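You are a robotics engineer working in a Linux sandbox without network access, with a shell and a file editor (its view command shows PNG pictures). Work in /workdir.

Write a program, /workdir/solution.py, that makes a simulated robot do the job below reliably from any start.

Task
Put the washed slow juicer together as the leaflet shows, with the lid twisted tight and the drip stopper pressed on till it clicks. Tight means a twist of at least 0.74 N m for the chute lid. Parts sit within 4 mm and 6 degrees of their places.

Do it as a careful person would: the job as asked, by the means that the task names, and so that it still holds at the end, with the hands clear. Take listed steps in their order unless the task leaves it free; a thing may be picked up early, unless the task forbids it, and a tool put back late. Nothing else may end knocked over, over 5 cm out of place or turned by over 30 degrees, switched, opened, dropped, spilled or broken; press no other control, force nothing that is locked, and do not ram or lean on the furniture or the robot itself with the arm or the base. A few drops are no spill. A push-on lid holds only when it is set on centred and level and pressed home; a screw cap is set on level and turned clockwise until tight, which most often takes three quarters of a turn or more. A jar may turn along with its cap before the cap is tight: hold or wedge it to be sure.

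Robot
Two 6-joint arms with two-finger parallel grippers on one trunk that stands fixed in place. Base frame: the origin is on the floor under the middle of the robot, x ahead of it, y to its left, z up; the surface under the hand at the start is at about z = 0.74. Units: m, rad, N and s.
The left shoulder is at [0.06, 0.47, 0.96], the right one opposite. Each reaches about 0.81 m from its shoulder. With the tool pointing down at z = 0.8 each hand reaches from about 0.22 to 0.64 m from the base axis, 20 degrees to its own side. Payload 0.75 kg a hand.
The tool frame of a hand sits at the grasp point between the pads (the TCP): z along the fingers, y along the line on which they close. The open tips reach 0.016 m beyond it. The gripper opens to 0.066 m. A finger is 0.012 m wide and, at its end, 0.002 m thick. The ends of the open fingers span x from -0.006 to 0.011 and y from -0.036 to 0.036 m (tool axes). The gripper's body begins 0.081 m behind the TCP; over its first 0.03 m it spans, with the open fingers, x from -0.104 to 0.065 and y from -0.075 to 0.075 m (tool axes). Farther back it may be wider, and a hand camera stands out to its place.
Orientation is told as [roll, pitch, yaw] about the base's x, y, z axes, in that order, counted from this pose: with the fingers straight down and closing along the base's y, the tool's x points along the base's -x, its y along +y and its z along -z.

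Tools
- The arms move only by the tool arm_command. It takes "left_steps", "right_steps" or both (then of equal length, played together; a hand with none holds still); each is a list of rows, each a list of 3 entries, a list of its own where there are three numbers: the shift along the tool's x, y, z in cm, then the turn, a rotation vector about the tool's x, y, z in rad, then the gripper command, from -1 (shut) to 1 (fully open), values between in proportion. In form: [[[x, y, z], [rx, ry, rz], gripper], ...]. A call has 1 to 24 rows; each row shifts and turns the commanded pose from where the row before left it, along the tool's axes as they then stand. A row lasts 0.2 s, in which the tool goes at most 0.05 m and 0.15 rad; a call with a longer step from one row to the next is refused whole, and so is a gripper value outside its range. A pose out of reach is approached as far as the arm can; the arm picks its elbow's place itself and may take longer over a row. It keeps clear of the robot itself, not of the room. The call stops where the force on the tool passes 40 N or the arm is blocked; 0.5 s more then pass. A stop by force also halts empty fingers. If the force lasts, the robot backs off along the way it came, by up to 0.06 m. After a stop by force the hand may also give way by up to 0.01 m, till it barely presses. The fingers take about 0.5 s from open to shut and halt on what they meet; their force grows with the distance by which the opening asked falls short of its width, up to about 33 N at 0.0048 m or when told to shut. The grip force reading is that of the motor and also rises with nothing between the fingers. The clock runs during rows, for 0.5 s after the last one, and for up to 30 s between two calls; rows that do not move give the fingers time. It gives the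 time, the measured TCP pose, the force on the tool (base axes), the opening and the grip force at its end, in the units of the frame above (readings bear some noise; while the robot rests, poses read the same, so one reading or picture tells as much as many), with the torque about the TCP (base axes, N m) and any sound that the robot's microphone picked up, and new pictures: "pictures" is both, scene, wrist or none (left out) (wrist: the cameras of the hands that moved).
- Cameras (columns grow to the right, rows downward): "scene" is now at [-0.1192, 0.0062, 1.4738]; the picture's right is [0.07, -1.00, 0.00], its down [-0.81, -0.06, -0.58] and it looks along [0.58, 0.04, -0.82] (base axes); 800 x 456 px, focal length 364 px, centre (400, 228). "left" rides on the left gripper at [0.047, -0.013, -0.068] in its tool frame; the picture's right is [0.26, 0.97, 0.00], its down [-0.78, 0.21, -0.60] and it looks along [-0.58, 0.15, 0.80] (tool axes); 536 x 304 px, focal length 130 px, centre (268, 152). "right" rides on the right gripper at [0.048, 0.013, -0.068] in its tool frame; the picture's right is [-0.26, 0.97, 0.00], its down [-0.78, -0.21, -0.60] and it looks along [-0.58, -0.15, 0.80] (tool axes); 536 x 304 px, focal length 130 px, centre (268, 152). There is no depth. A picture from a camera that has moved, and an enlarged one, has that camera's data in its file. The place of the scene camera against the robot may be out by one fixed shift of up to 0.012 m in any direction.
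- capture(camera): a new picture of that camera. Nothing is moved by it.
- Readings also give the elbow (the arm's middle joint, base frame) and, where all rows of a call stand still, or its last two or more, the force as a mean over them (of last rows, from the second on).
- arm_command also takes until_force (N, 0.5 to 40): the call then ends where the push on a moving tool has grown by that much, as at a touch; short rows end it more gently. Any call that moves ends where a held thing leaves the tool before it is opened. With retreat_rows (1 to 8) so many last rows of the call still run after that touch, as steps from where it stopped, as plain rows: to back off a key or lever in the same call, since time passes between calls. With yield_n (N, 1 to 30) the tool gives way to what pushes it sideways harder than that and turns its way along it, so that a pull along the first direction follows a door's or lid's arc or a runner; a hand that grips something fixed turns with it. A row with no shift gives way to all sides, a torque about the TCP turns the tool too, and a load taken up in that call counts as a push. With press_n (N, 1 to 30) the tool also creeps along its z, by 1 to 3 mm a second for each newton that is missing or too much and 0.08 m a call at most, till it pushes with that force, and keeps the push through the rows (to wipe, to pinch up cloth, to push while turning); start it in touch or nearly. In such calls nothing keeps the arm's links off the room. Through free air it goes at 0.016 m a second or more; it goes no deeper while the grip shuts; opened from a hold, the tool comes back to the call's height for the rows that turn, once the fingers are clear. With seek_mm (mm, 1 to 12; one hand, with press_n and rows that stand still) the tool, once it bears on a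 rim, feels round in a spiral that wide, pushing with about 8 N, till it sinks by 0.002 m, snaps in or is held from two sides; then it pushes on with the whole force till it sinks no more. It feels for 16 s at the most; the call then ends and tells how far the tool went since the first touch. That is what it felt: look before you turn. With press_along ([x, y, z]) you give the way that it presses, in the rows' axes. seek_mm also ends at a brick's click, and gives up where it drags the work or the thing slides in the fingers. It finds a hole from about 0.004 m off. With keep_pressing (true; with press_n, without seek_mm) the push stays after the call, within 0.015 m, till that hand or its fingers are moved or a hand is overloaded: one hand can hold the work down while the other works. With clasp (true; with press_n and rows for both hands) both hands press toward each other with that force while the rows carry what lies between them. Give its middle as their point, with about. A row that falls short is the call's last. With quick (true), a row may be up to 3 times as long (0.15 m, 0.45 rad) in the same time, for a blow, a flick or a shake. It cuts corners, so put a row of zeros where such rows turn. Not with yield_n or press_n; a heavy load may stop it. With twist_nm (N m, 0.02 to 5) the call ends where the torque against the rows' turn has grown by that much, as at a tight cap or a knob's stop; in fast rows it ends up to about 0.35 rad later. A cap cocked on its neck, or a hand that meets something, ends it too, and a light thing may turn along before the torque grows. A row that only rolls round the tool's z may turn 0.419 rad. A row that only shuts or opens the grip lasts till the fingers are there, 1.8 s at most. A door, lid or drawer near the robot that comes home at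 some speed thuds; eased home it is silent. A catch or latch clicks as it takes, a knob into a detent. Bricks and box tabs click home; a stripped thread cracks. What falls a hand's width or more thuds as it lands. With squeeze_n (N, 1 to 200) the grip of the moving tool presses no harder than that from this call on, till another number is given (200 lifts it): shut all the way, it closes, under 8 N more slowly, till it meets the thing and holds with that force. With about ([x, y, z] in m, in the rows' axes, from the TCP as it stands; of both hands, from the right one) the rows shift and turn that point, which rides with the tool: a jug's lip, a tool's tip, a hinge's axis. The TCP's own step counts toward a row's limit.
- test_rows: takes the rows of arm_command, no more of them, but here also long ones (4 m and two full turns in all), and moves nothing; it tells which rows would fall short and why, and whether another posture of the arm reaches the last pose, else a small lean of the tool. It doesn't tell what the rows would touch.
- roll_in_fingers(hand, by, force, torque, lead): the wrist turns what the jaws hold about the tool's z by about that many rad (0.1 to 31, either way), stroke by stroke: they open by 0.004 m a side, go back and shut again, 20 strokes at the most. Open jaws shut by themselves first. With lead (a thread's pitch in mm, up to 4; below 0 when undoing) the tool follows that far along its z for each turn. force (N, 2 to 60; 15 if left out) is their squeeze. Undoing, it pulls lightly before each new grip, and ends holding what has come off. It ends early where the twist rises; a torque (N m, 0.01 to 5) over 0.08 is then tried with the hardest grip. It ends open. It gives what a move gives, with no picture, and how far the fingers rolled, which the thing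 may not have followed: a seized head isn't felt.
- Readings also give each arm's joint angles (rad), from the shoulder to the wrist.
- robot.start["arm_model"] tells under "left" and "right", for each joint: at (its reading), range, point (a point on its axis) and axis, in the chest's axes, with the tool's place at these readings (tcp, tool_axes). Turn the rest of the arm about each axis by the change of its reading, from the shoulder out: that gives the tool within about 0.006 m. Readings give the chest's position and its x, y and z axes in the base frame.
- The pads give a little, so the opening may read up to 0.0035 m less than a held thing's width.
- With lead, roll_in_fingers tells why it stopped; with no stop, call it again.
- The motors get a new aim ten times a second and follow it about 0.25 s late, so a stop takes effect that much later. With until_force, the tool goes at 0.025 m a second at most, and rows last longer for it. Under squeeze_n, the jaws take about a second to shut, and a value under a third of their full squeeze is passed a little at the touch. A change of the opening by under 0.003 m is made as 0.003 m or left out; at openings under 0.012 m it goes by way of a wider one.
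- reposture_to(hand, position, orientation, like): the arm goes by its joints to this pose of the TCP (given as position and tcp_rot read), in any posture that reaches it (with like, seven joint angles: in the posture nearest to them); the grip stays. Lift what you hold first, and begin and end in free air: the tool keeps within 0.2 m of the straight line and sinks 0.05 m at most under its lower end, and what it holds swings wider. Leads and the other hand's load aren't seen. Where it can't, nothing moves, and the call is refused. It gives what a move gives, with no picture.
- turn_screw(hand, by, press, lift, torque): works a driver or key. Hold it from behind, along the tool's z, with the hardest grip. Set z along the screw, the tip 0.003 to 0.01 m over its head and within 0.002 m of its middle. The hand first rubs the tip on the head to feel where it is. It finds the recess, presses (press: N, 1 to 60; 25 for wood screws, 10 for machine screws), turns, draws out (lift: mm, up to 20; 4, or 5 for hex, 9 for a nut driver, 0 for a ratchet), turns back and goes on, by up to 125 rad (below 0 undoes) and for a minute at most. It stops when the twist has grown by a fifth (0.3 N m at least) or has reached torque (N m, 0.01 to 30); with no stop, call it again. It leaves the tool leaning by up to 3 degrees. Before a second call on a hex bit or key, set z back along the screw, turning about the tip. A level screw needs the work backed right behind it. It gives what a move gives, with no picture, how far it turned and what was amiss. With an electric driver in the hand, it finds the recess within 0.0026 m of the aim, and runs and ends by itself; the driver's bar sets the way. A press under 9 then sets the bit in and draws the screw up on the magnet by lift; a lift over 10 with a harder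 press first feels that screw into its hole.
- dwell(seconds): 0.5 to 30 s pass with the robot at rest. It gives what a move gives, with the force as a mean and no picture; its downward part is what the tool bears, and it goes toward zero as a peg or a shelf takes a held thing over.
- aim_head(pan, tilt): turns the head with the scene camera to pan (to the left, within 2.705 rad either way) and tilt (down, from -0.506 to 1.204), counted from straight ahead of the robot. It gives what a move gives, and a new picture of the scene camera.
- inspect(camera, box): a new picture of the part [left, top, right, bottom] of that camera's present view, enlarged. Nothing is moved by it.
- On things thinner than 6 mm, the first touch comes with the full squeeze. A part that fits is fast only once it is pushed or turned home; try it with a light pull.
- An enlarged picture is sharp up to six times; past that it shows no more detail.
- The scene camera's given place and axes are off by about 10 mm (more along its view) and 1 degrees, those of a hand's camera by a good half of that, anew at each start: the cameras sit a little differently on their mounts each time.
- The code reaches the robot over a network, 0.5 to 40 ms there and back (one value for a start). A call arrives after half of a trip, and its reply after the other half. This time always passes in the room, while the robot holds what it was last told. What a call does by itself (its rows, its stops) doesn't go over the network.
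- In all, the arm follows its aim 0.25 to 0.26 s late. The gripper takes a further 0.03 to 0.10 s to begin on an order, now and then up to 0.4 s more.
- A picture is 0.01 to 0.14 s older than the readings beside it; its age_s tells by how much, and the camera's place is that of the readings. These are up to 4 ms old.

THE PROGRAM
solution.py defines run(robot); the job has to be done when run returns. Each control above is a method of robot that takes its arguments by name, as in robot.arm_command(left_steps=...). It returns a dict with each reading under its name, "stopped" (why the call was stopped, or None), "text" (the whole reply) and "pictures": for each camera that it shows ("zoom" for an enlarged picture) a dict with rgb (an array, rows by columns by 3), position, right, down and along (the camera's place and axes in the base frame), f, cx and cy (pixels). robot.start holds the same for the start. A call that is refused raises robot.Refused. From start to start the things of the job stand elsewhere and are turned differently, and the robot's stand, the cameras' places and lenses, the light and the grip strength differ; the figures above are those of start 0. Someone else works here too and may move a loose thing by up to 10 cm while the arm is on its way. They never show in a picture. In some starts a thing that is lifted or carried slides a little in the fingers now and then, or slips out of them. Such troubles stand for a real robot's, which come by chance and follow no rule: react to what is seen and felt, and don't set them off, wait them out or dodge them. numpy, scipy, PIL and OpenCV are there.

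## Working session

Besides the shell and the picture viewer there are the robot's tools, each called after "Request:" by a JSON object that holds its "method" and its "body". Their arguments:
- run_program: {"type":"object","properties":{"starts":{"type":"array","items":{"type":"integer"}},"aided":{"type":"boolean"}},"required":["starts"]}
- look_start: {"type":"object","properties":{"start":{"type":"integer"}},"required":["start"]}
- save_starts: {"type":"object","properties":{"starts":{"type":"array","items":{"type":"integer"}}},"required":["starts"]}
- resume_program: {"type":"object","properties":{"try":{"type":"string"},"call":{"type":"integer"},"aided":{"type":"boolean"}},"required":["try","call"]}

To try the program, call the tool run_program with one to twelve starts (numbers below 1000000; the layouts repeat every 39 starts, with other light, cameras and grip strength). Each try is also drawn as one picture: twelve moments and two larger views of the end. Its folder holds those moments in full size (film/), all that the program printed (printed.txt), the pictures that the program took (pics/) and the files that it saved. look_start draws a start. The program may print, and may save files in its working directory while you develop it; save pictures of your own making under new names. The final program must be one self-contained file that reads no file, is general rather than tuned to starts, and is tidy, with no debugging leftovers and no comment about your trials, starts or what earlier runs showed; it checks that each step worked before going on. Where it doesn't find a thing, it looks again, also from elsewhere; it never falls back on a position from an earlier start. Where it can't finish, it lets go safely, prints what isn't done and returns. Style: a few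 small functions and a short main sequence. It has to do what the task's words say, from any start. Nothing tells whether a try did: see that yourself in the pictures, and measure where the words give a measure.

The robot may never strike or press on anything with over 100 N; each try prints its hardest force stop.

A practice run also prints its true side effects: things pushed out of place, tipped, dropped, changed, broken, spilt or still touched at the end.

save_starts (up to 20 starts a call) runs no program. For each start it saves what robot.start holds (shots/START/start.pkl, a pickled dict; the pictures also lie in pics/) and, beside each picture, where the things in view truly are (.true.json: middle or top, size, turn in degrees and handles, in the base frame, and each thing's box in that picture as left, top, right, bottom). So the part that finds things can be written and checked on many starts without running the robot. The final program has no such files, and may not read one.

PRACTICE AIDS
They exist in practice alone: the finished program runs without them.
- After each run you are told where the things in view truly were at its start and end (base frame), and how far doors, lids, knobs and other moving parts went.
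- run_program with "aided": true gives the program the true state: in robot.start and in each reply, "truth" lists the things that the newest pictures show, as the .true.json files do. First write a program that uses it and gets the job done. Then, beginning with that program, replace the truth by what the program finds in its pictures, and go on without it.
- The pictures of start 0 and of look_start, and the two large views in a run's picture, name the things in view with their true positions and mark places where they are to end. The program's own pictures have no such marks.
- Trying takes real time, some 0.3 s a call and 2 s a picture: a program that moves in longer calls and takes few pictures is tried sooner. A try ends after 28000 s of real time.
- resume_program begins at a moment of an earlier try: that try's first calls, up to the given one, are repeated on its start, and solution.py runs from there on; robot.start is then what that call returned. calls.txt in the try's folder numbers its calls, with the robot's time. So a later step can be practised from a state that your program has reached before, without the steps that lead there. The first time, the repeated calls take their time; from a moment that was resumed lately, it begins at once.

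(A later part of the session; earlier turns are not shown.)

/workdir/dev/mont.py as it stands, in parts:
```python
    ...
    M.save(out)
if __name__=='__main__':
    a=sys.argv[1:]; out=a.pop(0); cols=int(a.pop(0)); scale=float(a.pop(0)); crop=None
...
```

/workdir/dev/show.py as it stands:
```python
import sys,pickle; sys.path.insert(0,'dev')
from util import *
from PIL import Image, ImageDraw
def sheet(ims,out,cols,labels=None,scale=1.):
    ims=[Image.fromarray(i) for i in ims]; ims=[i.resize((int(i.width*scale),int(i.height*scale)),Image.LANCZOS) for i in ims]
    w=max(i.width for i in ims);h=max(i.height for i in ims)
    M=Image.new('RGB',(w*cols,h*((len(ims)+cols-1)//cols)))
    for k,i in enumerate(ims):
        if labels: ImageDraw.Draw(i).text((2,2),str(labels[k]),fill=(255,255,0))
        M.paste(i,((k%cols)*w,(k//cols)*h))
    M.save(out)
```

View /workdir/view/a.png

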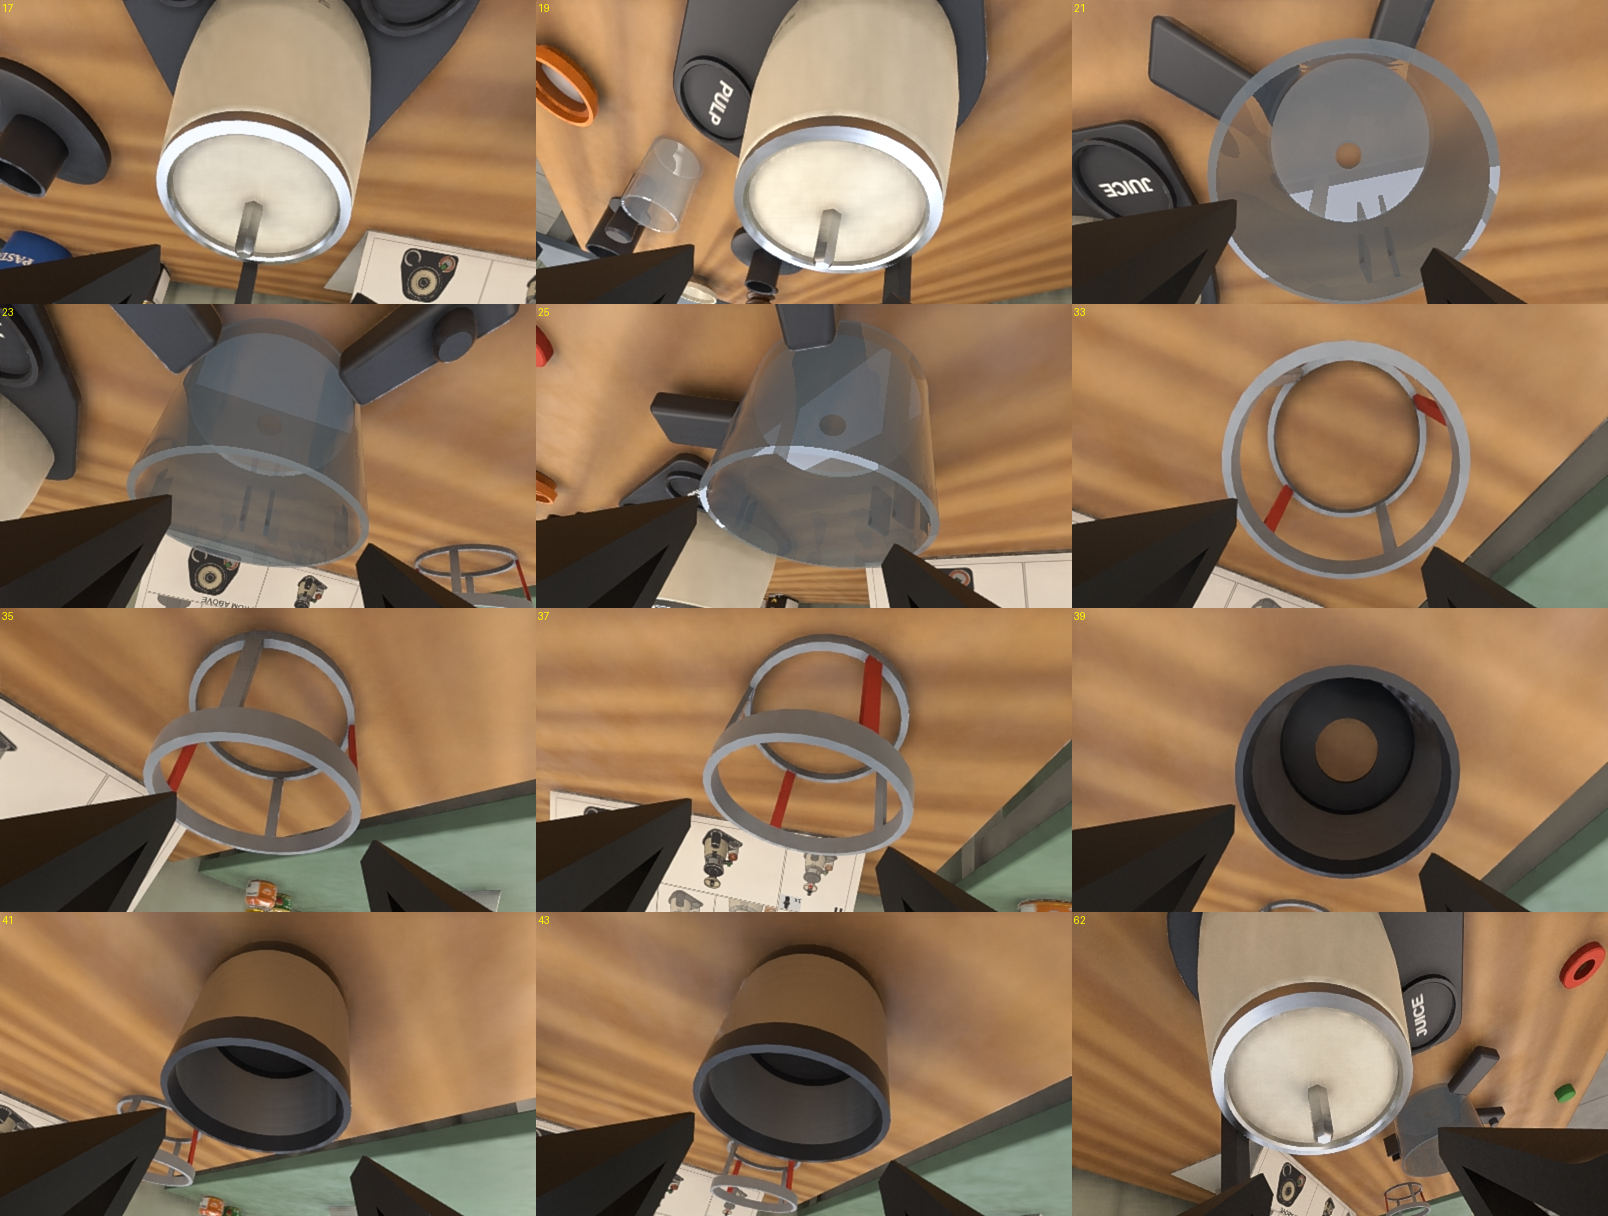

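```bash
cd /workdir; mkdir -p src; cat > src/a_geom.py <<'EOF'
# ---------------------------------------------------------------- geometry

MM = 1e-3
DEG = np.pi / 180
UP = np.array([0.0, 0.0, 1.0])
TABLE = 0.74


def turn(vector):
    return cv2.Rodrigues(np.asarray(vector, float))[0]


def turn_vector(R):
    return Rotation.from_matrix(R).as_rotvec()


def rot_y(a):
    c, s = math.cos(a), math.sin(a)
    return np.array([[c, 0, s], [0, 1, 0], [-s, 0, c]])


def rot_z(a):
    c, s = math.cos(a), math.sin(a)
    return np.array([[c, -s, 0], [s, c, 0], [0, 0, 1]])


def pose(p=(0, 0, 0), R=np.eye(3)):
    T = np.eye(4)
    T[:3, :3], T[:3, 3] = R, p
    return T


def inv(T):
    return pose(-T[:3, :3].T @ T[:3, 3], T[:3, :3].T)


def apply(T, points):
    return np.asarray(points) @ T[:3, :3].T + T[:3, 3]


def twist(d):
    return pose(d[:3], turn(d[3:]))


def untwist(T):
    return np.r_[T[:3, 3], turn_vector(T[:3, :3])]


def shifted(T, by):
    return pose(by) @ T


def unit(v):
    return v / (np.linalg.norm(v, axis=-1, keepdims=True) + 1e-12)


def wrap(a):
    return (a + np.pi) % (2 * np.pi) - np.pi


def yaw_of(T):
    return math.atan2(T[1, 0] - T[0, 1], T[0, 0] + T[1, 1])


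def lean_of(T):
    return math.acos(np.clip(T[2, 2], -1, 1))


class Frame:
    """A pose relative to a parent frame; it may carry a shape."""

    def __init__(self, local=np.eye(4), parent=None, shape=None):
        self.local, self.parent, self.shape = local.copy(), parent, shape

    @property
    def T(self):
        return self.parent.T @ self.local if self.parent else self.local

    @property
    def p(self):
        return self.T[:3, 3]

    def chain(self):
        return [self] + (self.parent.chain() if self.parent else [])

    def attach(self, parent):
        self.local, self.parent = (inv(parent.T) @ self.T if parent else self.T), parent
EOF
cat > src/b_shape.py <<'EOF'
# ---------------------------------------------------------------- shapes

class Lathe:
    """A turned surface. Profile in mm as r, z; a third entry marks a corner that shows no edge."""

    def __init__(self, profile, at=(0, 0), clear=False):
        self.rz = np.array([v[:2] for v in profile], float) * MM
        self.sharp = np.array([len(v) == 2 and v[0] > 0 for v in profile])
        self.at, self.clear = np.r_[at, 0] * MM, clear

    def edges(self, eye, spacing):
        """Points and tangents of the rims and of the outlines as seen from eye."""
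        eye = eye - self.at
        points, tangents = [], []
        for r, z in self.rz[self.sharp]:
            a = np.linspace(0, 2 * np.pi, max(16, int(2 * np.pi * r / spacing)), endpoint=False)
            points.append(np.c_[r * np.cos(a), r * np.sin(a), np.full(len(a), z)])
            tangents.append(np.c_[-np.sin(a), np.cos(a), 0 * a])
        for (r0, z0), (r1, z1) in zip(self.rz, self.rz[1:]):
            if abs(z1 - z0) < 2 * spacing:
                continue
            cosine = (r0 + (r1 - r0) * (eye[2] - z0) / (z1 - z0)) / (math.hypot(*eye[:2]) + 1e-9)
            if abs(cosine) < 1:
                for a in math.atan2(eye[1], eye[0]) + np.array([1, -1]) * math.acos(cosine):
                    ends = np.array([[r0, 0, z0], [r1, 0, z1]]) @ rot_z(a).T
                    p, t = line_points(*ends, spacing)
                    points.append(p), tangents.append(t)
        return [p + self.at for p in points], tangents

    def hides(self, eye, points):
        """Which points lie behind this surface."""
        if self.clear:
            return np.zeros(len(points), bool)
        x = (points - self.at)[:, None]
        d = unit(eye - points)[:, None]
        (r0, z0), (dr, dz) = self.rz[:-1].T, np.diff(self.rz, axis=0).T
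        k0, k1 = r0 * dz + dr * (x[..., 2] - z0), dr * d[..., 2]
        a = dz ** 2 * (d[..., :2] ** 2).sum(-1) - k1 ** 2
        b = dz ** 2 * (d * x)[..., :2].sum(-1) - k0 * k1
        square = b * b - a * (dz ** 2 * (x[..., :2] ** 2).sum(-1) - k0 ** 2)
        hidden = np.zeros(len(points), bool)
        for sign in (1, -1):
            t = (-b + sign * np.sqrt(np.maximum(square, 0))) / (a + 1e-30)
            hit = x + t[..., None] * d
            r, z = np.hypot(hit[..., 0], hit[..., 1]) - r0, hit[..., 2] - z0
            s = (r * dr + z * dz) / (dr * dr + dz * dz)
            on = np.hypot(r - s * dr, z - s * dz) < 0.02 * MM
            hidden |= (on & (s >= 0) & (s <= 1) & (t > 0.8 * MM)).any(1)
        return hidden


class Block:
    """A convex body given by its corners in mm, with those of its edges that show well."""

    def __init__(self, corners, lines=(), clear=False):
        self.corners = np.array(corners, float) * MM
        self.lines = np.array(lines, float).reshape(-1, 2, 3) * MM
        self.planes, self.clear = ConvexHull(self.corners).equations, clear

    def edges(self, eye, spacing):
        pairs = [line_points(a, b, spacing) for a, b in self.lines]
        return [p for p, _ in pairs], [t for _, t in pairs]

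    def hides(self, eye, points):
        if self.clear:
            return np.zeros(len(points), bool)
        out = points @ self.planes[:, :3].T + self.planes[:, 3] + 0.3 * MM
        rate = (eye - points) @ self.planes[:, :3].T + 1e-12
        t = -out / rate
        return np.where(rate < 0, t, 0).max(1).clip(0) < np.where(rate > 0, t, 1).min(1).clip(None, 1)


def line_points(a, b, spacing):
    n = max(2, int(np.linalg.norm(b - a) / spacing))
    return a + np.outer((np.arange(n) + 0.5) / n, b - a), np.tile(unit(b - a), (n, 1))


def box(x, y, z):
    return [(a, b, c) for a in x for b in y for c in z]
EOF
cat > src/c_vision.py <<'EOF'
# ---------------------------------------------------------------- fitting shapes to pictures

BINS = 12


class View:
    """A picture, the frame of its camera, and for each pixel and direction the nearest edge."""

    def __init__(self, picture, camera, blockers=()):
        self.rgb, self.f = picture["rgb"], picture["f"]
        self.centre = np.array([picture["cx"], picture["cy"]]) - 0.5
        self.size = np.array(self.rgb.shape[1::-1])
        self.camera, self.blockers = camera, list(blockers)
        self.find_edges()

    def find_edges(self):
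        image = cv2.GaussianBlur(22 * np.sqrt(self.rgb.astype(np.float32) + 12), (0, 0), 0.9)
        gx, gy = (cv2.Scharr(image, -1, k, 1 - k, scale=1 / 32) for k in (1, 0))
        xx, yy, xy = (gx * gx).sum(2), (gy * gy).sum(2), (gx * gy).sum(2)
        strength = np.sqrt(np.hypot(xx - yy, 2 * xy) / 3)
        angle = np.arctan2(2 * xy, xx - yy) / 2
        v, u = np.indices(strength.shape, np.float32)
        c, s = np.cos(angle), np.sin(angle)
        ahead, behind = (cv2.remap(strength, u + k * c, v + k * s, cv2.INTER_LINEAR) for k in (1, -1))
        floor = max(1.2, 2.2 * np.percentile(strength[::3, ::3], 40))
        edge = (strength >= ahead) & (strength > behind) & (strength > floor)
        edge[:2], edge[-2:], edge[:, :2], edge[:, -2:] = False, False, False, False
        offset = (ahead - behind) / (2 * (2 * strength - ahead - behind) + 1e-6)
        self.nearest = np.zeros((BINS,) + edge.shape, np.int32)
        found, count = [np.array([[-1e4, -1e4, 0]], np.float32)], 1
        for k in range(BINS):
            mine = edge & (np.abs(wrap(2 * (angle - k * np.pi / BINS))) < 2 * 16 * DEG)
            if mine.any():
                labels = cv2.distanceTransformWithLabels(
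                    (~mine).astype(np.uint8), cv2.DIST_L2, 5, labelType=cv2.DIST_LABEL_PIXEL)[1]
                self.nearest[k] = labels + count - 1
                found.append(np.c_[u[mine] + offset[mine] * c[mine], v[mine] + offset[mine] * s[mine],
                                   np.clip(strength[mine] / floor / 2.5, 0, 1)])
                count += mine.sum()
        self.found = np.concatenate(found).astype(np.float32)

    def project(self, points):
        x = apply(inv(self.camera.T), points)
        return self.f * x[..., :2] / np.maximum(x[..., 2:], 1e-3) + self.centre

    def inside(self, uv, margin=3):
        return ((uv > margin) & (uv < self.size - 1 - margin)).all(-1)

    def misses(self, uv, normal):
        """For model points: the way to the nearest like edge along the normal, its distance and strength."""
        k = np.rint(np.arctan2(normal[..., 1], normal[..., 0]) * BINS / np.pi).astype(int) % BINS
        pixel = np.clip(np.rint(uv), 0, self.size - 1).astype(int)
        hit = self.found[self.nearest[k, pixel[..., 1], pixel[..., 0]]]
        du, dv = hit[..., 0] - uv[..., 0], hit[..., 1] - uv[..., 1]
        across = du * normal[..., 0] + dv * normal[..., 1]
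        along = np.maximum(np.abs(dv * normal[..., 0] - du * normal[..., 1]) - 1.5, 0)
        return across, np.hypot(across, along), hit[..., 2]

    def outline(self, body, others=(), step=5.0):
        """The visible edge points of a body in the world, with their tangents."""
        T, eye = body.T, self.camera.p
        spacing = step * max(np.linalg.norm(eye - T[:3, 3]), 0.08) / self.f
        pieces = [piece.edges(apply(inv(T), eye), spacing) for piece in body.shape]
        points = apply(T, np.concatenate([p for piece in pieces for p in piece[0]]))
        tangents = np.concatenate([t for piece in pieces for t in piece[1]]) @ T[:3, :3].T
        keep = self.inside(self.project(points)) & ((points - eye) @ self.camera.T[:3, 2] > 0.02)
        points, tangents = points[keep], tangents[keep]
        for other in dict.fromkeys([body, *others, *self.blockers]):
            back = inv(other.T)
            for piece in other.shape:
                keep = ~piece.hides(apply(back, eye), apply(back, points))
                points, tangents = points[keep], tangents[keep]
        return points, tangents

    def normals(self, points, tangents):
        t = unit(self.project(points + 1e-4 * tangents) - self.project(points))
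        return np.stack([t[..., 1], -t[..., 0]], -1)


class Contour:
    """The edge points of some bodies in one view, and how they move with the free frames."""

    def __init__(self, view, bodies, free):
        uv, normal, motion, self.owner = [], [], [], []
        camera = view.camera.T
        for body in bodies:
            points, tangents = view.outline(body, bodies)
            x = apply(inv(camera), points)
            lens = np.zeros((len(x), 2, 3))
            lens[:, 0, 0] = lens[:, 1, 1] = 1
            lens[:, :, 2] = -x[:, :2] / x[:, 2:]
            lens = lens @ camera[:3, :3].T * (view.f / x[:, 2])[:, None, None]
            columns = []
            for frame in free:
                sign = (frame in body.chain()) - (frame in view.camera.chain())
                axes = sign * frame.T[:3, :3]
                swing = np.cross(axes.T[None], (points - frame.p)[:, None]).transpose(0, 2, 1)
                columns += [lens @ axes, lens @ swing]
            uv.append(view.project(points)), normal.append(view.normals(points, tangents))
            motion.append(np.concatenate(columns, 2))
            self.owner += [body] * len(points)
        self.view, self.uv, self.normal, self.motion = view, *map(np.concatenate, (uv, normal, motion))

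    def misses(self, changes, every=1):
        motion = self.motion[::every]
        moved = (changes @ motion.reshape(-1, motion.shape[2]).T).reshape(len(changes), -1, 2)
        return self.view.misses(self.uv[::every] + moved, self.normal[::every])


def agreement(distance, strength, scale):
    return strength / (1 + (distance / scale) ** 2) ** 2


def descend(contours, changes, prior, offset, scales):
    """Robust Gauss-Newton steps from many starting points at once. Returns them with their scores."""
    rows = np.concatenate([np.einsum("ni,nik->nk", c.normal, c.motion) for c in contours])
    for scale in scales:
        across, distance, strength = (np.concatenate(v, 1) for v in zip(*(c.misses(changes) for c in contours)))
        weight = agreement(distance, strength, scale)
        weighted = rows.T[None] * (weight / scale ** 2)[:, None]
        information = weighted @ rows + prior
        pull = (weighted @ across[..., None])[..., 0] - (changes + offset) @ prior
        changes = changes + np.linalg.solve(information, pull[..., None])[..., 0]
    score = weight.sum(1) - 1.5 * (((changes + offset) @ prior) * (changes + offset)).sum(1)
    return changes, score


def fit(sights, free, search=True):
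    """Move the free frames (frame: spreads in mm and degrees, along its axes) until the bodies match the
    pictures. sights lists (view, bodies). Returns the share of each body's edges that was found."""
    spread = np.concatenate([np.r_[np.array(s[:3]) * MM, np.array(s[3:]) * DEG] for s in free.values()]) + 1e-7
    prior = np.diag(spread ** -2.0)
    before = {frame: frame.local for frame in free}
    for scales in ([8, 6, 4, 4, 3, 2, 2, 1.5], [3, 2, 2, 1.5, 1.5], [1.5, 1.2, 1.2])[0 if search else 1:]:
        contours = [c for c in (Contour(view, bodies, free) for view, bodies in sights) if len(c.uv)]
        count = sum(len(c.uv) for c in contours)
        if count < 12:
            return collections.defaultdict(float)
        offset = np.concatenate([untwist(inv(before[frame]) @ frame.local) for frame in free])
        changes = np.zeros((1, len(spread)))
        if scales[0] > 3:
            tries = RANDOM.normal(size=(4000, len(spread))) * spread * RANDOM.uniform(0.3, 1.3, (4000, 1))
            score = sum(agreement(*c.misses(tries, 1 + count // 250)[1:], 8).sum(1) for c in contours)
            changes = np.r_[changes, tries[np.argsort(-score)[:40]]]
        changes, score = descend(contours, changes, prior, offset, scales)
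        best = changes[np.argmax(score)]
        for frame, change in zip(free, best.reshape(-1, 6)):
            frame.local = frame.local @ twist(change)
    shares = collections.defaultdict(list)
    for c in contours:
        _, distance, _ = c.misses(best[None])
        for body, near in zip(c.owner, distance[0] < 1.3):
            shares[body].append(near)
    return collections.defaultdict(float, {b: sum(v) / max(len(v), 20) for b, v in shares.items()})
EOF
cat > src/_head.py <<'EOF'
"""Put the slow juicer together in the order of its leaflet.

Every part is known by its shape. Shapes are fitted to the edges in the pictures of the head camera and of
the hand cameras, which tells where the parts are, where the hands truly are, and how a part sits in the
fingers. Grasps are leant outward, since the juicer stands beyond the reach of a hand that points down.
"""
import collections
import itertools
import math

import cv2
import numpy as np
from scipy.spatial import ConvexHull
from scipy.spatial.transform import Rotation

RANDOM = np.random.default_rng(0)
EOF
cat > dev/lib.py <<'EOF'
import sys,pickle,glob,os,time; sys.path.insert(0,'/workdir/dev')
from show import sheet
import util
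for _f in sorted(glob.glob('/workdir/src/*.py')): exec(compile(open(_f).read(),_f,'exec'))
np.set_printoptions(precision=2,suppress=True,linewidth=170)
def camT(P):
    R=np.c_[P['right'],P['down'],P['along']]; u,_,v=np.linalg.svd(R); return pose(P['position'],u@v)
def overlay(view,bodies,k=1,crop=True,pad=25,step=5):
    im=cv2.resize(view.rgb,None,fx=k,fy=k,interpolation=cv2.INTER_CUBIC); U=[]
    for b in bodies:
        p,t=view.outline(b,bodies,step)
        if not len(p): continue
        uv=view.project(p); d=view.misses(uv,view.normals(p,t))[1]; U.append(uv)
        for (u,v),e in zip(uv,d): cv2.circle(im,(int(((u+.5)*k-.5)*16),int(((v+.5)*k-.5)*16)),10,(0,255,0) if e<1.3 else (255,0,255),-1,cv2.LINE_AA,4)
    if crop and U:
        U=np.concatenate(U)*k; a=np.maximum(U.min(0)-pad,0).astype(int); b=(U.max(0)+pad).astype(int); im=im[a[1]:b[1],a[0]:b[0]]
    return np.ascontiguousarray(im)
def fitsize(im,w,h=None):
    s=min(w/im.shape[1],(h or w)/im.shape[0]); return cv2.resize(im,None,fx=s,fy=s,interpolation=cv2.INTER_AREA if s<1 else cv2.INTER_CUBIC)
EOF
cat > dev/cal.py <<'EOF'
from lib import *
from scipy.optimize import least_squares
# name: (builder, free dims)
M={
'pot':(lambda d:[Lathe([(0,0),(d['rb'],0),(29,85),(d['ri'],85),(d['rb']-3,4,0),(0,4)])],dict(rb=28,ri=26)),
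'beaker':(lambda d:[Lathe([(0,0),(d['rb'],0),(29,85),(d['ri'],85),(d['rf'],d['zf']),(0,d['zf'])],clear=True)],dict(rb=28,ri=26,rf=25,zf=4)),
'sieve':(lambda d:[Lathe([(0,0),(d['rb'],0),(d['rb'],d['zs'],0),(29,d['zs']),(29,26),(d['ri'],26),(d['ri'],d['z1']),(d['r2'],d['z2']),(d['r3'],d['zf']),(0,d['zf'])])],dict(rb=24,zs=16,ri=26,z1=19,r2=22,z2=16,r3=21,zf=2)),
'seal':(lambda d:[Lathe([(d['ri'],0),(15,0),(15,d['z1']),(d['r1'],10),(d['ri'],10),(d['ri'],0,0)])],dict(ri=7.3,z1=9,r1=14)),
'stopper':(lambda d:[Lathe([(0,0),(11,0),(d['r'],d['z1']),(9.5,18,0),(0,18)])],dict(r=10.7,z1=17.3)),
'cage':(lambda d:[Lathe([(d['ri'],d['z1']),(d['ro'],d['z1']),(54,66),(d['ri'],66),(d['ri'],d['z1'],0)]),Lathe([(d['rbi'],0),(d['rb'],0),(d['rb'],d['z0']),(d['rbi'],d['z0']),(d['rbi'],0,0)])],dict(ri=50,ro=54,z1=55,rb=49,rbi=46,z0=4)),
'basket':(lambda d:[Lathe([(d['rh'],0),(d['rb'],0),(d['r0'],d['z0']),(d['ro'],d['z1']),(49,68),(d['ri'],68),(d['rj'],d['z1']),(d['rf'],d['z2']),(d['rf'],d['zf'],0),(d['rh'],d['zf']),(d['rh'],0,0)])],dict(rh=18,rb=42,r0=43,z0=8,ro=48.5,z1=58,ri=45,rj=45,rf=39,z2=8,zf=3)),
'auger':(lambda d:[Lathe([(0,0),(d['r0'],d['z0'],0),(37,d['za']),(24,d['za']+7,0),(d['rb'],d['zb']),(22,d['zb']+7,0),(d['rc'],d['zc']),(20,d['zc']+7,0),(d['rd'],d['zd']),(d['rp'],d['ze']),(d['rp'],d['zq']),(d['rq'],76),(0,76)])],dict(r0=30,z0=0,za=10,rb=34,zb=26,rc=31,zc=42,rd=27,zd=56,rp=8,ze=56,zq=74,rq=6)),
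'hopper':(lambda d:[Lathe([(d['rh'],0),(20,0,0),(22,14,0),(d['ro'],d['z1']),(52,46),(d['ri'],46),(d['ri'],d['z2']),(d['r3'],d['z3']),(d['rh'],d['z4']),(d['rh'],0,0)])],dict(rh=16,ro=52,z1=36,ri=49,z2=38,r3=26,z3=17,z4=15)),
'pusher':(lambda d:[Lathe([(0,0),(d['rb'],0),(d['rb'],d['z0'],0),(24,d['z0']),(24,d['z1']),(d['rt'],d['z1']),(d['rt'],d['z2']),(d['r3'],92),(0,92)])],dict(rb=15,z0=56,z1=60,rt=14,z2=88,r3=11)),
'lid':(lambda d:[Lathe([(0,12),(62,12,0),(62,0,0),(65,0),(65,d['z1']),(d['rc'],d['z2']),(d['ro'],75),(d['ri'],75),(d['ri'],12,0)])],dict(z1=16,z2=17,rc=24,ro=24,ri=21)),
'drum':(lambda d:[Lathe([(d['rh'],0,0),(d['rb'],0),(d['ro'],80),(d['ri'],80),(d['rf'],d['zf']),(d['rh'],d['zf'])],clear=True)],dict(rh=8,rb=55,ro=60,ri=56,rf=51,zf=4)),
'base':(lambda d:[Lathe([(d['r0'],12,0),(d['r1'],d['z1'],0),(d['r2'],d['z2']),(d['ro'],d['z3']),(d['ri'],d['z3']),(d['rj'],d['z4']),(d['rs'],d['z4']),(d['rs'],d['z5'],0),(d['rt'],d['z6']),(0,d['z6'])])],dict(r0=72,r1=71,z1=50,r2=62,z2=118,ro=62,z3=124,ri=55,rj=54,z4=118,rs=6,z5=154,rt=4,z6=158)),
}
LOGS={s:pickle.load(open(f'/workdir/runs/006_start{s}/log.pkl','rb')) for s in (0,9)}
def pics(n):
    out=[]
    for s,L in LOGS.items():
        for i,l in enumerate(L):
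            if l['f']>140 and l['tag'].split()[-1]==n or (n=='base' and l['tag']=='top'):
                t=[t for k,t in l['truth'].items() if k.split()[-1]==n and k!='lid'][0]; out.append((s,i,l,t))
    return out
OFF={'drum':(0,.016,0),'base':(0,.022,0)}
def setup(n,shape):
    S=[]
    for s,i,l,t in pics(n):
        T=pose(np.r_[t['centre'][:2],.74],rot_z(t['yaw']*DEG))@pose(OFF.get(n,(0,0,0)))
        b=Frame(T,shape=shape); piv=Frame(pose(T[:3,3]+[0,0,t['size'][2]*.6])); cam=Frame(camT(l)); cam.attach(piv)
        v=View(l,cam); sg=(12,12,12,3,3,3) if l['cam']!='scene' else (12,12,12,1,1,1)
        sh=fit([(v,[b])],{piv:sg}); S.append(dict(v=v,b=b,piv=piv,sg=sg,sh=sh[b],id=(s,i),l=l,piv0=pose(T[:3,3]+[0,0,t['size'][2]*.6])))
    return S
def calibrate(n,build,d,S,iters=6,sig=2.):
    keys=list(d); x=np.array([d[k] for k in keys],float); x0=x.copy()
    for it in range(iters):
        scale=[5,4,3,2,1.5,1.2,1.2,1.2,1.2,1.2,1.2,1.2][it]
        H=np.eye(len(x))/sig**2*1; g=-(x-x0)/sig**2*1
        for e in S:
            v,b=e['v'],e['b']; b.shape=build(dict(zip(keys,x)))
            e['sh']=fit([(v,[b])],{e['piv']:(3,3,3,1,1,1)},search=it in(2,4))[b]
            if e['sh']<.25: continue
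            c=Contour(v,[b],[e['piv']]); a,dist,st=(q[0] for q in c.misses(np.zeros((1,6))))
            pts,_=v.outline(b,[b]); eye=apply(inv(b.T),v.camera.p); sp=5*max(np.linalg.norm(eye),.08)/v.f
            allp=lambda sh: [np.concatenate([p for pc in sh for p in pc.edges(eye,sp)[k]]) for k in (0,1)]
            from scipy.spatial import cKDTree
            loc=apply(inv(b.T),pts); Jd=[]
            for k in range(len(x)):
                y=x.copy(); y[k]+=.05; P,Tn=allp(build(dict(zip(keys,y)))); j=cKDTree(P).query(loc)[1]
                dv=P[j]-loc; dv-=Tn[j]*(dv*Tn[j]).sum(1,keepdims=True); ok=np.linalg.norm(P[j]-loc,axis=1)<1e-4
                Jd.append(np.where(ok,((v.project(apply(b.T,loc+dv))-c.uv)*c.normal).sum(1)/.05,0))
            Jd=np.array(Jd).T; Jp=np.einsum('ni,nik->nk',c.normal,c.motion); w=agreement(dist,st,scale)/scale**2*.5
            sp6=np.r_[np.array(e['sg'][:3])*MM,np.array(e['sg'][3:])*DEG]
            A=(Jp.T*w)@Jp+np.diag(sp6**-2.); B=(Jd.T*w)@Jp; K=B@np.linalg.inv(A)
            H+=(Jd.T*w)@Jd-K@B.T; g+=(Jd.T*w)@a-K@((Jp.T*w)@a)
        x=x+np.linalg.solve(H,g)
    sd=np.sqrt(np.diag(np.linalg.inv(H)))
    print(n,' '.join('%s=%.1f(%.1f)'%z for z in zip(keys,x,sd)),'| shares',np.array([e['sh'] for e in S]))
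    d=dict(zip(keys,x))
    for e in S: e['b'].shape=build(d); fit([(e['v'],[e['b']])],{e['piv']:(3,3,3,1,1,1)},search=False)
    return d
if __name__=='__main__':
    ims=[];lab=[]
    for n in sys.argv[1:]:
        build,d=M[n]; S=setup(n,build(d)); d=calibrate(n,build,d,S,9)
        for e in [S[0]]+S[-3:-1]+[S[len(S)//2]]: ims.append(fitsize(overlay(e['v'],[e['b']],2),400)); lab.append(e['id'])
    sheet(ims,'/workdir/view/a.png',4,lab)
EOF
cd dev; time python3 cal.py pot beaker sieve
```

```text
pot rb=29.3(0.1) ri=26.0(0.1) | shares [0.98 0.9  0.97 0.74 0.99 0.88 0.92 0.96]
beaker rb=29.0(0.1) ri=26.0(0.1) rf=26.0(0.1) zf=3.7(0.2) | shares [0.84 0.82 0.84 0.82 0.8  0.78 0.73 0.86]
sieve rb=25.6(0.2) zs=14.0(0.2) ri=25.8(0.1) z1=17.1(0.2) r2=20.9(0.1) z2=16.9(0.2) r3=20.8(0.2) zf=3.7(0.4) | shares [0.94 0.93 0.95 0.88 0.97 0.69 0.96 0.86]
real	0m28.290s
user	0m31.685s
sys	0m3.081s
```

View /workdir/view/a.png

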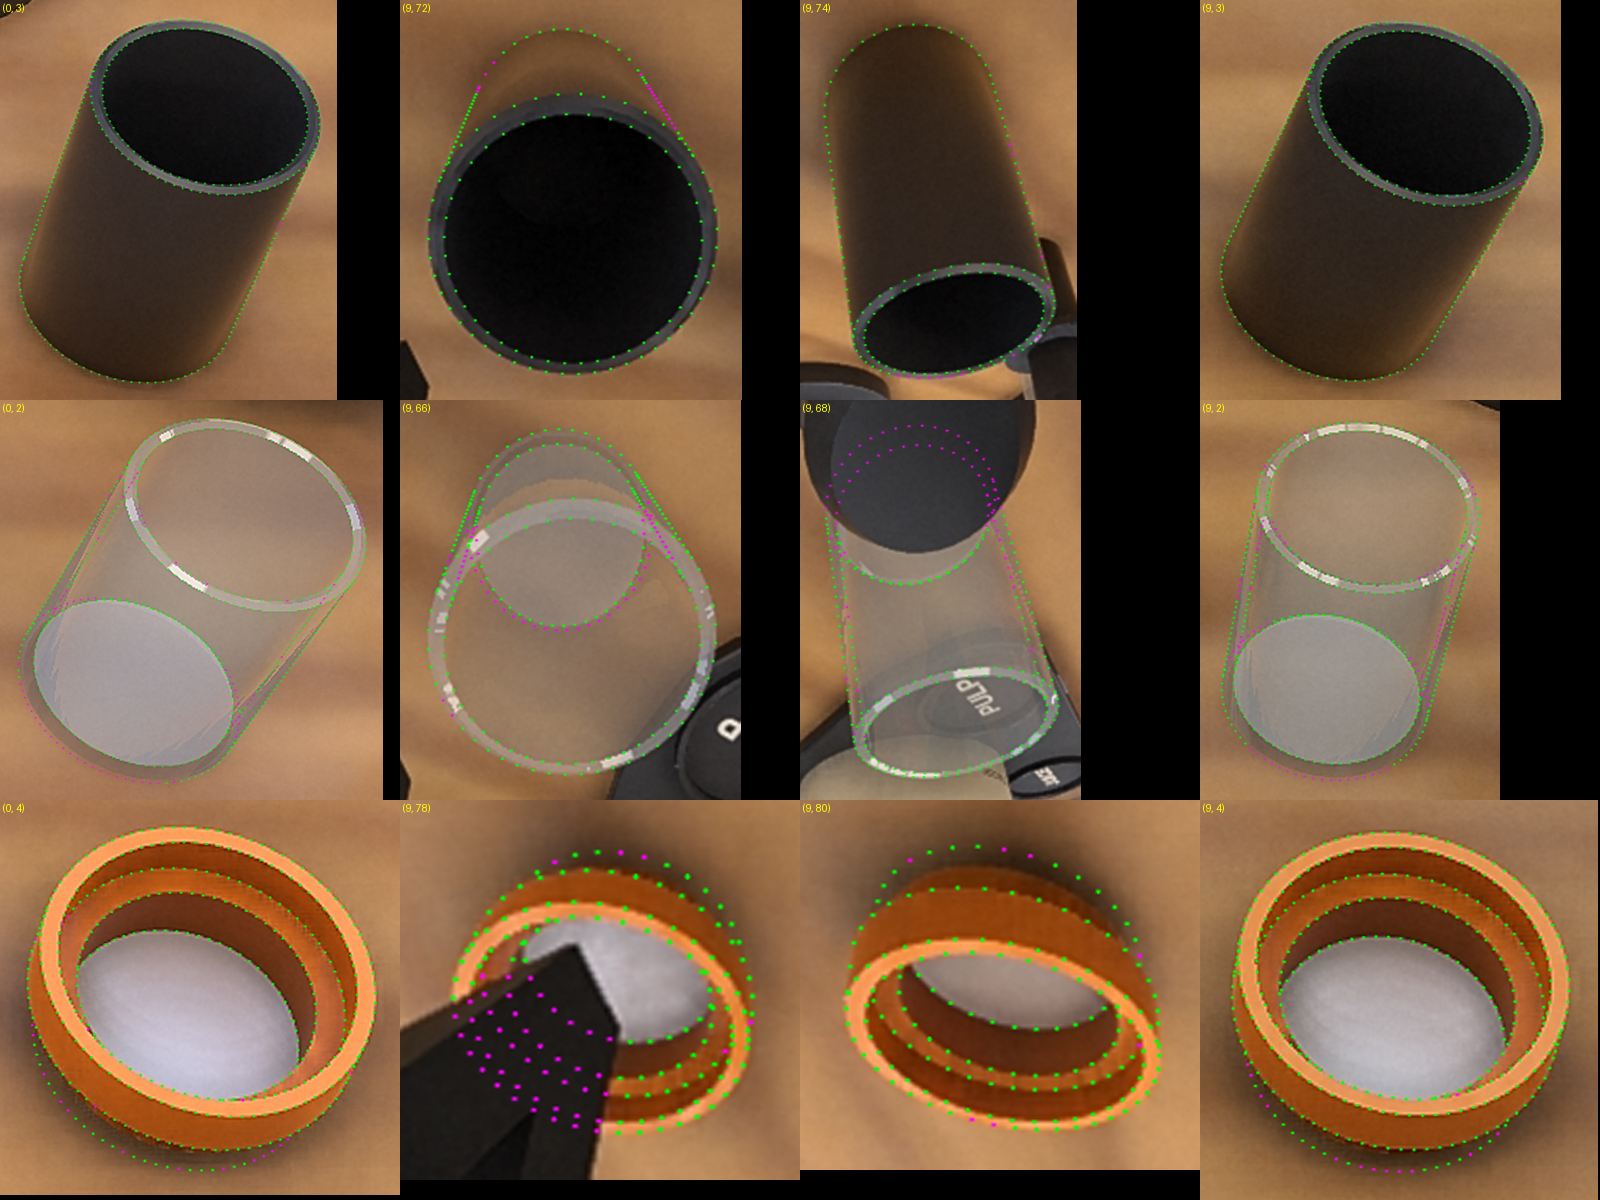

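```bash
cd /workdir; python3 - <<'EOF'
import re
s=open('src/c_vision.py').read()
s=s.replace("""        floor = max(1.2, 2.2 * np.percentile(strength[::3, ::3], 40))
        edge = (strength >= ahead) & (strength > behind) & (strength > floor)
""","""        aside = np.minimum(*(cv2.remap(strength, u + k * c, v + k * s, cv2.INTER_LINEAR) for k in (3, -3)))
        crisp = (strength - aside) / max(1.0, 1.8 * np.percentile(strength[::3, ::3], 40))
        edge = (strength >= ahead) & (strength > behind) & (crisp > 1)
""").replace("np.clip(strength[mine] / floor / 2.5, 0, 1)","np.clip(crisp[mine] / 2.5, 0, 1)")
open('src/c_vision.py','w').write(s)
s=open('dev/cal.py').read()
s=s.replace("[(0,0),(d['rb'],0),(d['rb'],d['zs'],0),(29,d['zs'])","[(0,0),(d['r0'],0),(d['rb'],d['zb']),(d['rb'],d['zs'],0),(29,d['zs'])").replace("dict(rb=24,zs=16,ri=26,z1=19,r2=22,z2=16,r3=21,zf=2)","dict(r0=21,zb=4,rb=24,zs=14,ri=26,z1=17,r2=21,z2=17,r3=21,zf=3)")
s=s.replace("[S[0]]+S[-3:-1]+[S[len(S)//2]]: ims.append(fitsize(overlay(e['v'],[e['b']],2),400))","[S[0]]+S[-3:]: ims.append(fitsize(overlay(e['v'],[e['b']],2),380,300))")
open('dev/cal.py','w').write(s)
EOF
cd dev; export OMP_NUM_THREADS=1 OPENBLAS_NUM_THREADS=1; time python3 cal.py sieve seal stopper cage basket
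```

```text
sieve r0=20.9(0.5) zb=2.7(0.8) rb=23.4(0.5) zs=13.9(0.2) ri=25.9(0.1) z1=17.0(0.2) r2=20.9(0.1) z2=16.9(0.2) r3=20.8(0.2) zf=3.7(0.4) | shares [0.98 0.97 0.98 0.91 0.98 0.72 0.97 0.92]
seal ri=7.7(0.0) z1=8.8(0.1) r1=14.1(0.1) | shares [0.98 0.94 0.9  0.91 0.91 0.93 0.89 0.93]
stopper r=10.9(0.1) z1=15.3(0.4) | shares [1.   1.   1.   1.   1.   0.   0.89 0.  ]
cage ri=50.0(0.0) ro=53.9(0.1) z1=54.0(0.1) rb=49.0(0.1) rbi=45.3(0.1) z0=6.0(0.1) | shares [0.95 0.25 0.58 0.39 0.93 0.93 0.89 0.9 ]
basket rh=19.7(0.1) rb=43.2(0.1) r0=44.5(0.1) z0=9.5(0.2) ro=48.1(0.1) z1=56.0(0.1) ri=45.6(0.0) rj=44.9(0.1) rf=40.5(0.2) z2=3.7(0.3) zf=0.1(0.3) | shares [0.98 0.74 0.72 0.88 0.98 0.94 0.91 0.9 ]
real	0m42.104s
user	0m39.521s
sys	0m2.583s
```

View /workdir/view/a.png

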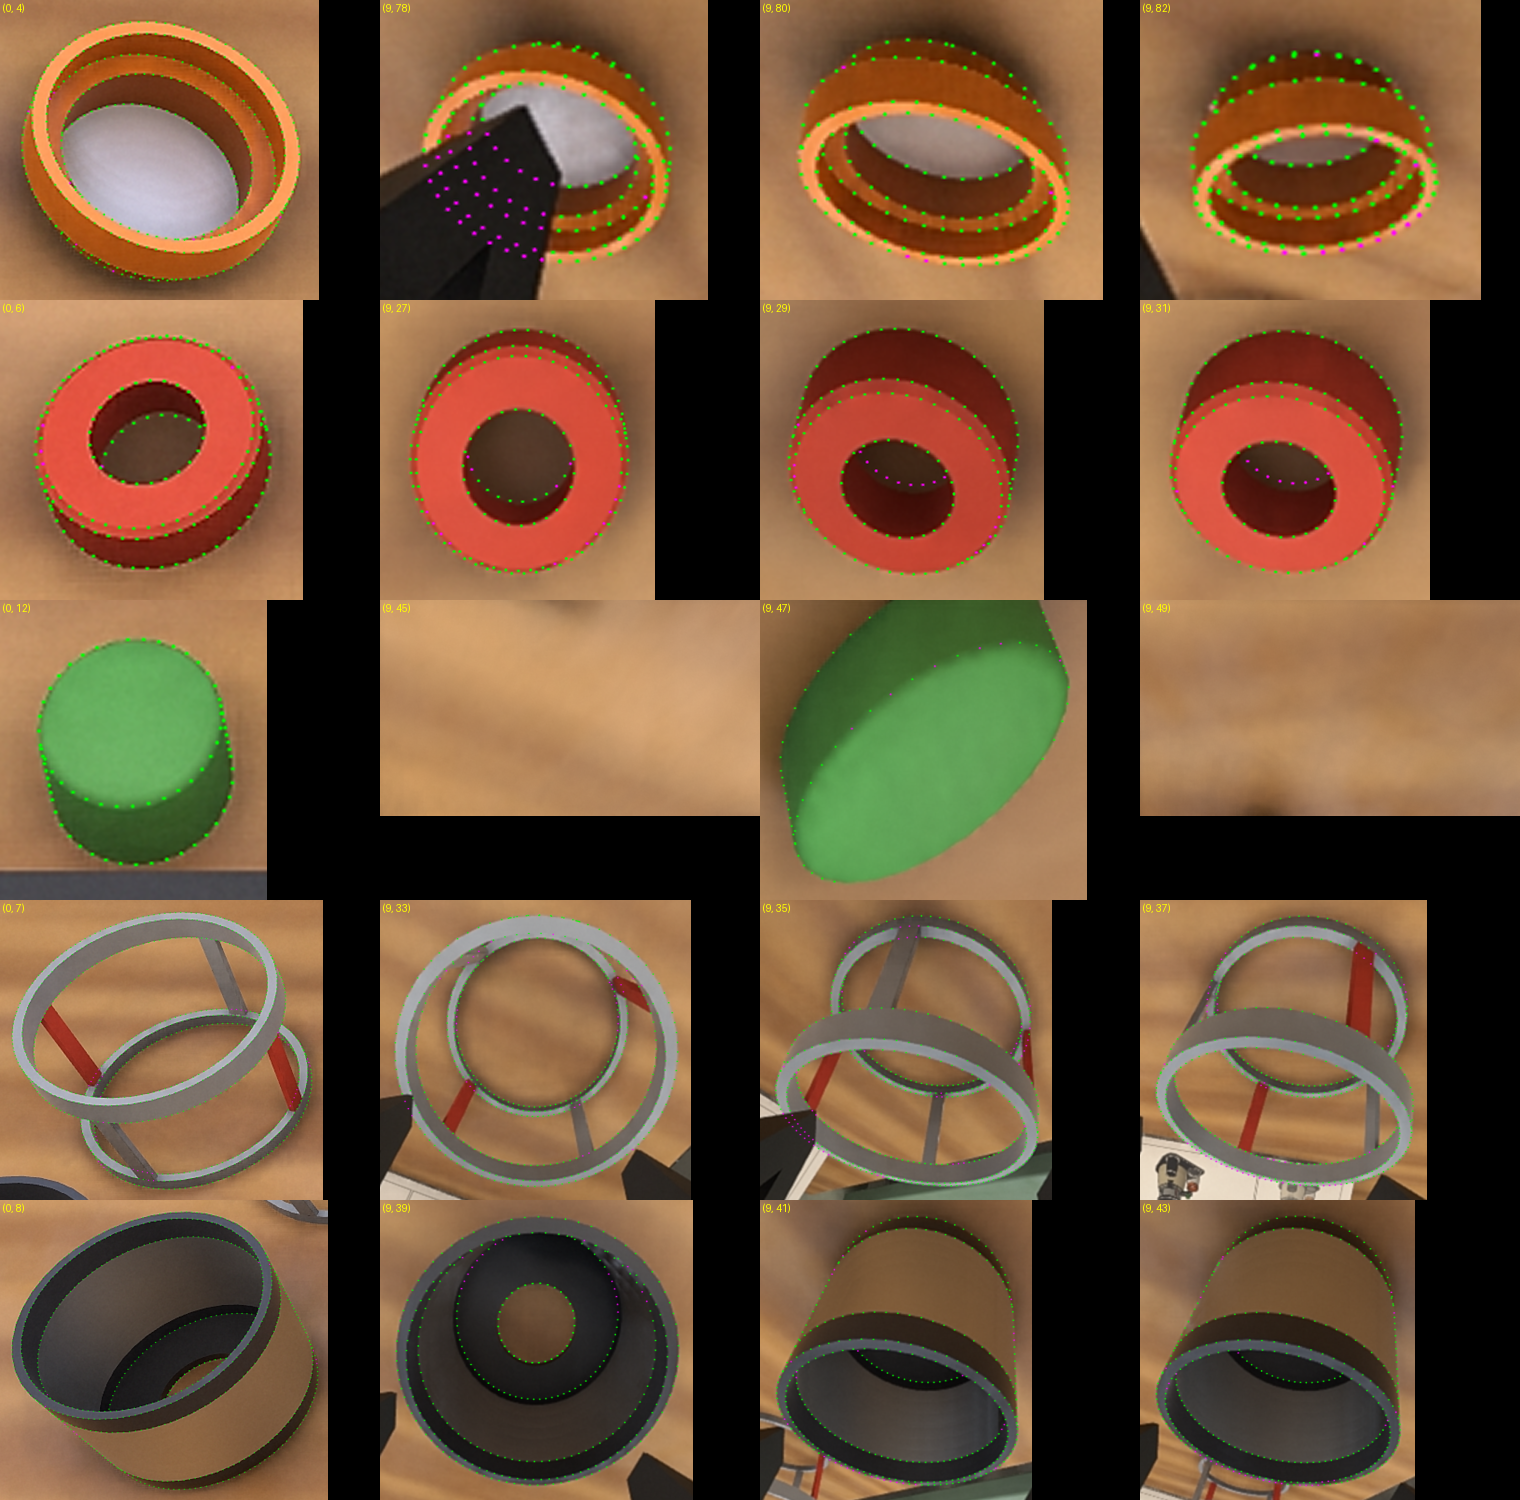

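```bash
cd /workdir; python3 - <<'EOF'
s=open('dev/cal.py').read()
s=s.replace("(d['rf'],d['z2']),(d['rf'],d['zf'],0),(d['rh'],d['zf'])","(d['rf'],d['z2']),(d['rg'],d['zf']),(d['rh'],d['zf'])").replace("rh=18,rb=42,r0=43,z0=8,ro=48.5,z1=58,ri=45,rj=45,rf=39,z2=8,zf=3","rh=20,rb=43,r0=44,z0=10,ro=48,z1=56,ri=45.6,rj=45,rf=41,rg=40.5,z2=10,zf=3.5")
s=s.replace("[(d['ri'],0),(15,0),(15,d['z1']),(d['r1'],10),(d['ri'],10),(d['ri'],0,0)])],dict(ri=7.3,z1=9,r1=14)","[(d['ri'],d['z0']),(9.5,0,0),(15,0),(15,d['z1']),(d['r1'],10),(d['ri'],10),(d['ri'],d['z0'],0)])],dict(ri=7.7,z1=9,r1=14,z0=2)")
open('dev/cal.py','w').write(s)
EOF
cd dev; export OMP_NUM_THREADS=1 OPENBLAS_NUM_THREADS=1; python3 cal.py basket seal;  python3 cal.py auger hopper pusher lid drum base
```

```text
basket rh=19.9(0.1) rb=43.2(0.1) r0=44.5(0.1) z0=9.5(0.2) ro=48.1(0.1) z1=56.0(0.1) ri=45.6(0.0) rj=44.9(0.1) rf=41.4(0.3) rg=40.6(0.1) z2=9.4(0.4) zf=3.6(0.2) | shares [0.98 0.75 0.73 0.88 0.98 0.93 0.92 0.91]
seal ri=7.6(0.0) z1=8.8(0.1) r1=14.1(0.1) z0=1.5(0.2) | shares [0.98 0.89 0.94 0.96 0.91 0.92 0.94 0.98]
auger r0=30.0(2.0) z0=0.0(2.0) za=8.8(0.3) rb=34.2(0.2) zb=24.6(0.3) rc=31.7(0.2) zc=42.1(0.3) rd=28.0(0.2) zd=56.0(0.2) rp=8.5(0.1) ze=56.1(0.3) zq=75.7(0.4) rq=6.6(0.3) | shares [0.52 0.73 0.   0.53 0.49 0.9  0.   0.52]
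hopper rh=17.1(0.1) ro=52.0(0.1) z1=33.9(0.1) ri=48.8(0.1) z2=37.7(0.2) r3=26.2(0.2) z3=17.2(0.2) z4=14.9(0.1) | shares [0.86 0.84 0.72 0.79 0.86 0.89 0.   0.82]
pusher rb=15.4(0.1) z0=54.8(0.3) z1=58.8(0.3) rt=13.6(0.1) z2=89.5(0.4) r3=11.6(0.1) | shares [0.6  0.61 0.69 0.62 0.53 0.51 0.57 0.67]
lid z1=14.9(0.1) z2=16.3(0.2) rc=25.5(0.1) ro=25.6(0.1) ri=21.6(0.1) | shares [0.96 0.89 0.9  0.95 0.98 0.28 0.41 0.23]
drum rh=8.5(0.1) rb=54.8(0.1) ro=61.0(0.1) ri=57.5(0.1) rf=51.4(0.1) zf=4.5(0.1) | shares [0.83 0.84 0.66 0.95 0.83 0.88 0.73 0.72]
base r0=72.0(2.0) r1=71.8(0.3) z1=50.0(2.0) r2=63.2(0.1) z2=119.2(1.0) ro=62.7(0.1) z3=125.1(1.0) ri=56.6(0.1) rj=54.5(0.1) z4=117.9(1.0) rs=6.4(0.1) z5=154.0(2.0) rt=4.1(0.1) z6=155.8(1.0) | shares [0.96 0.97 0.92 0.92 0.9  0.92 0.96 0.97 0.94 0.91 0.89 0.95]
```

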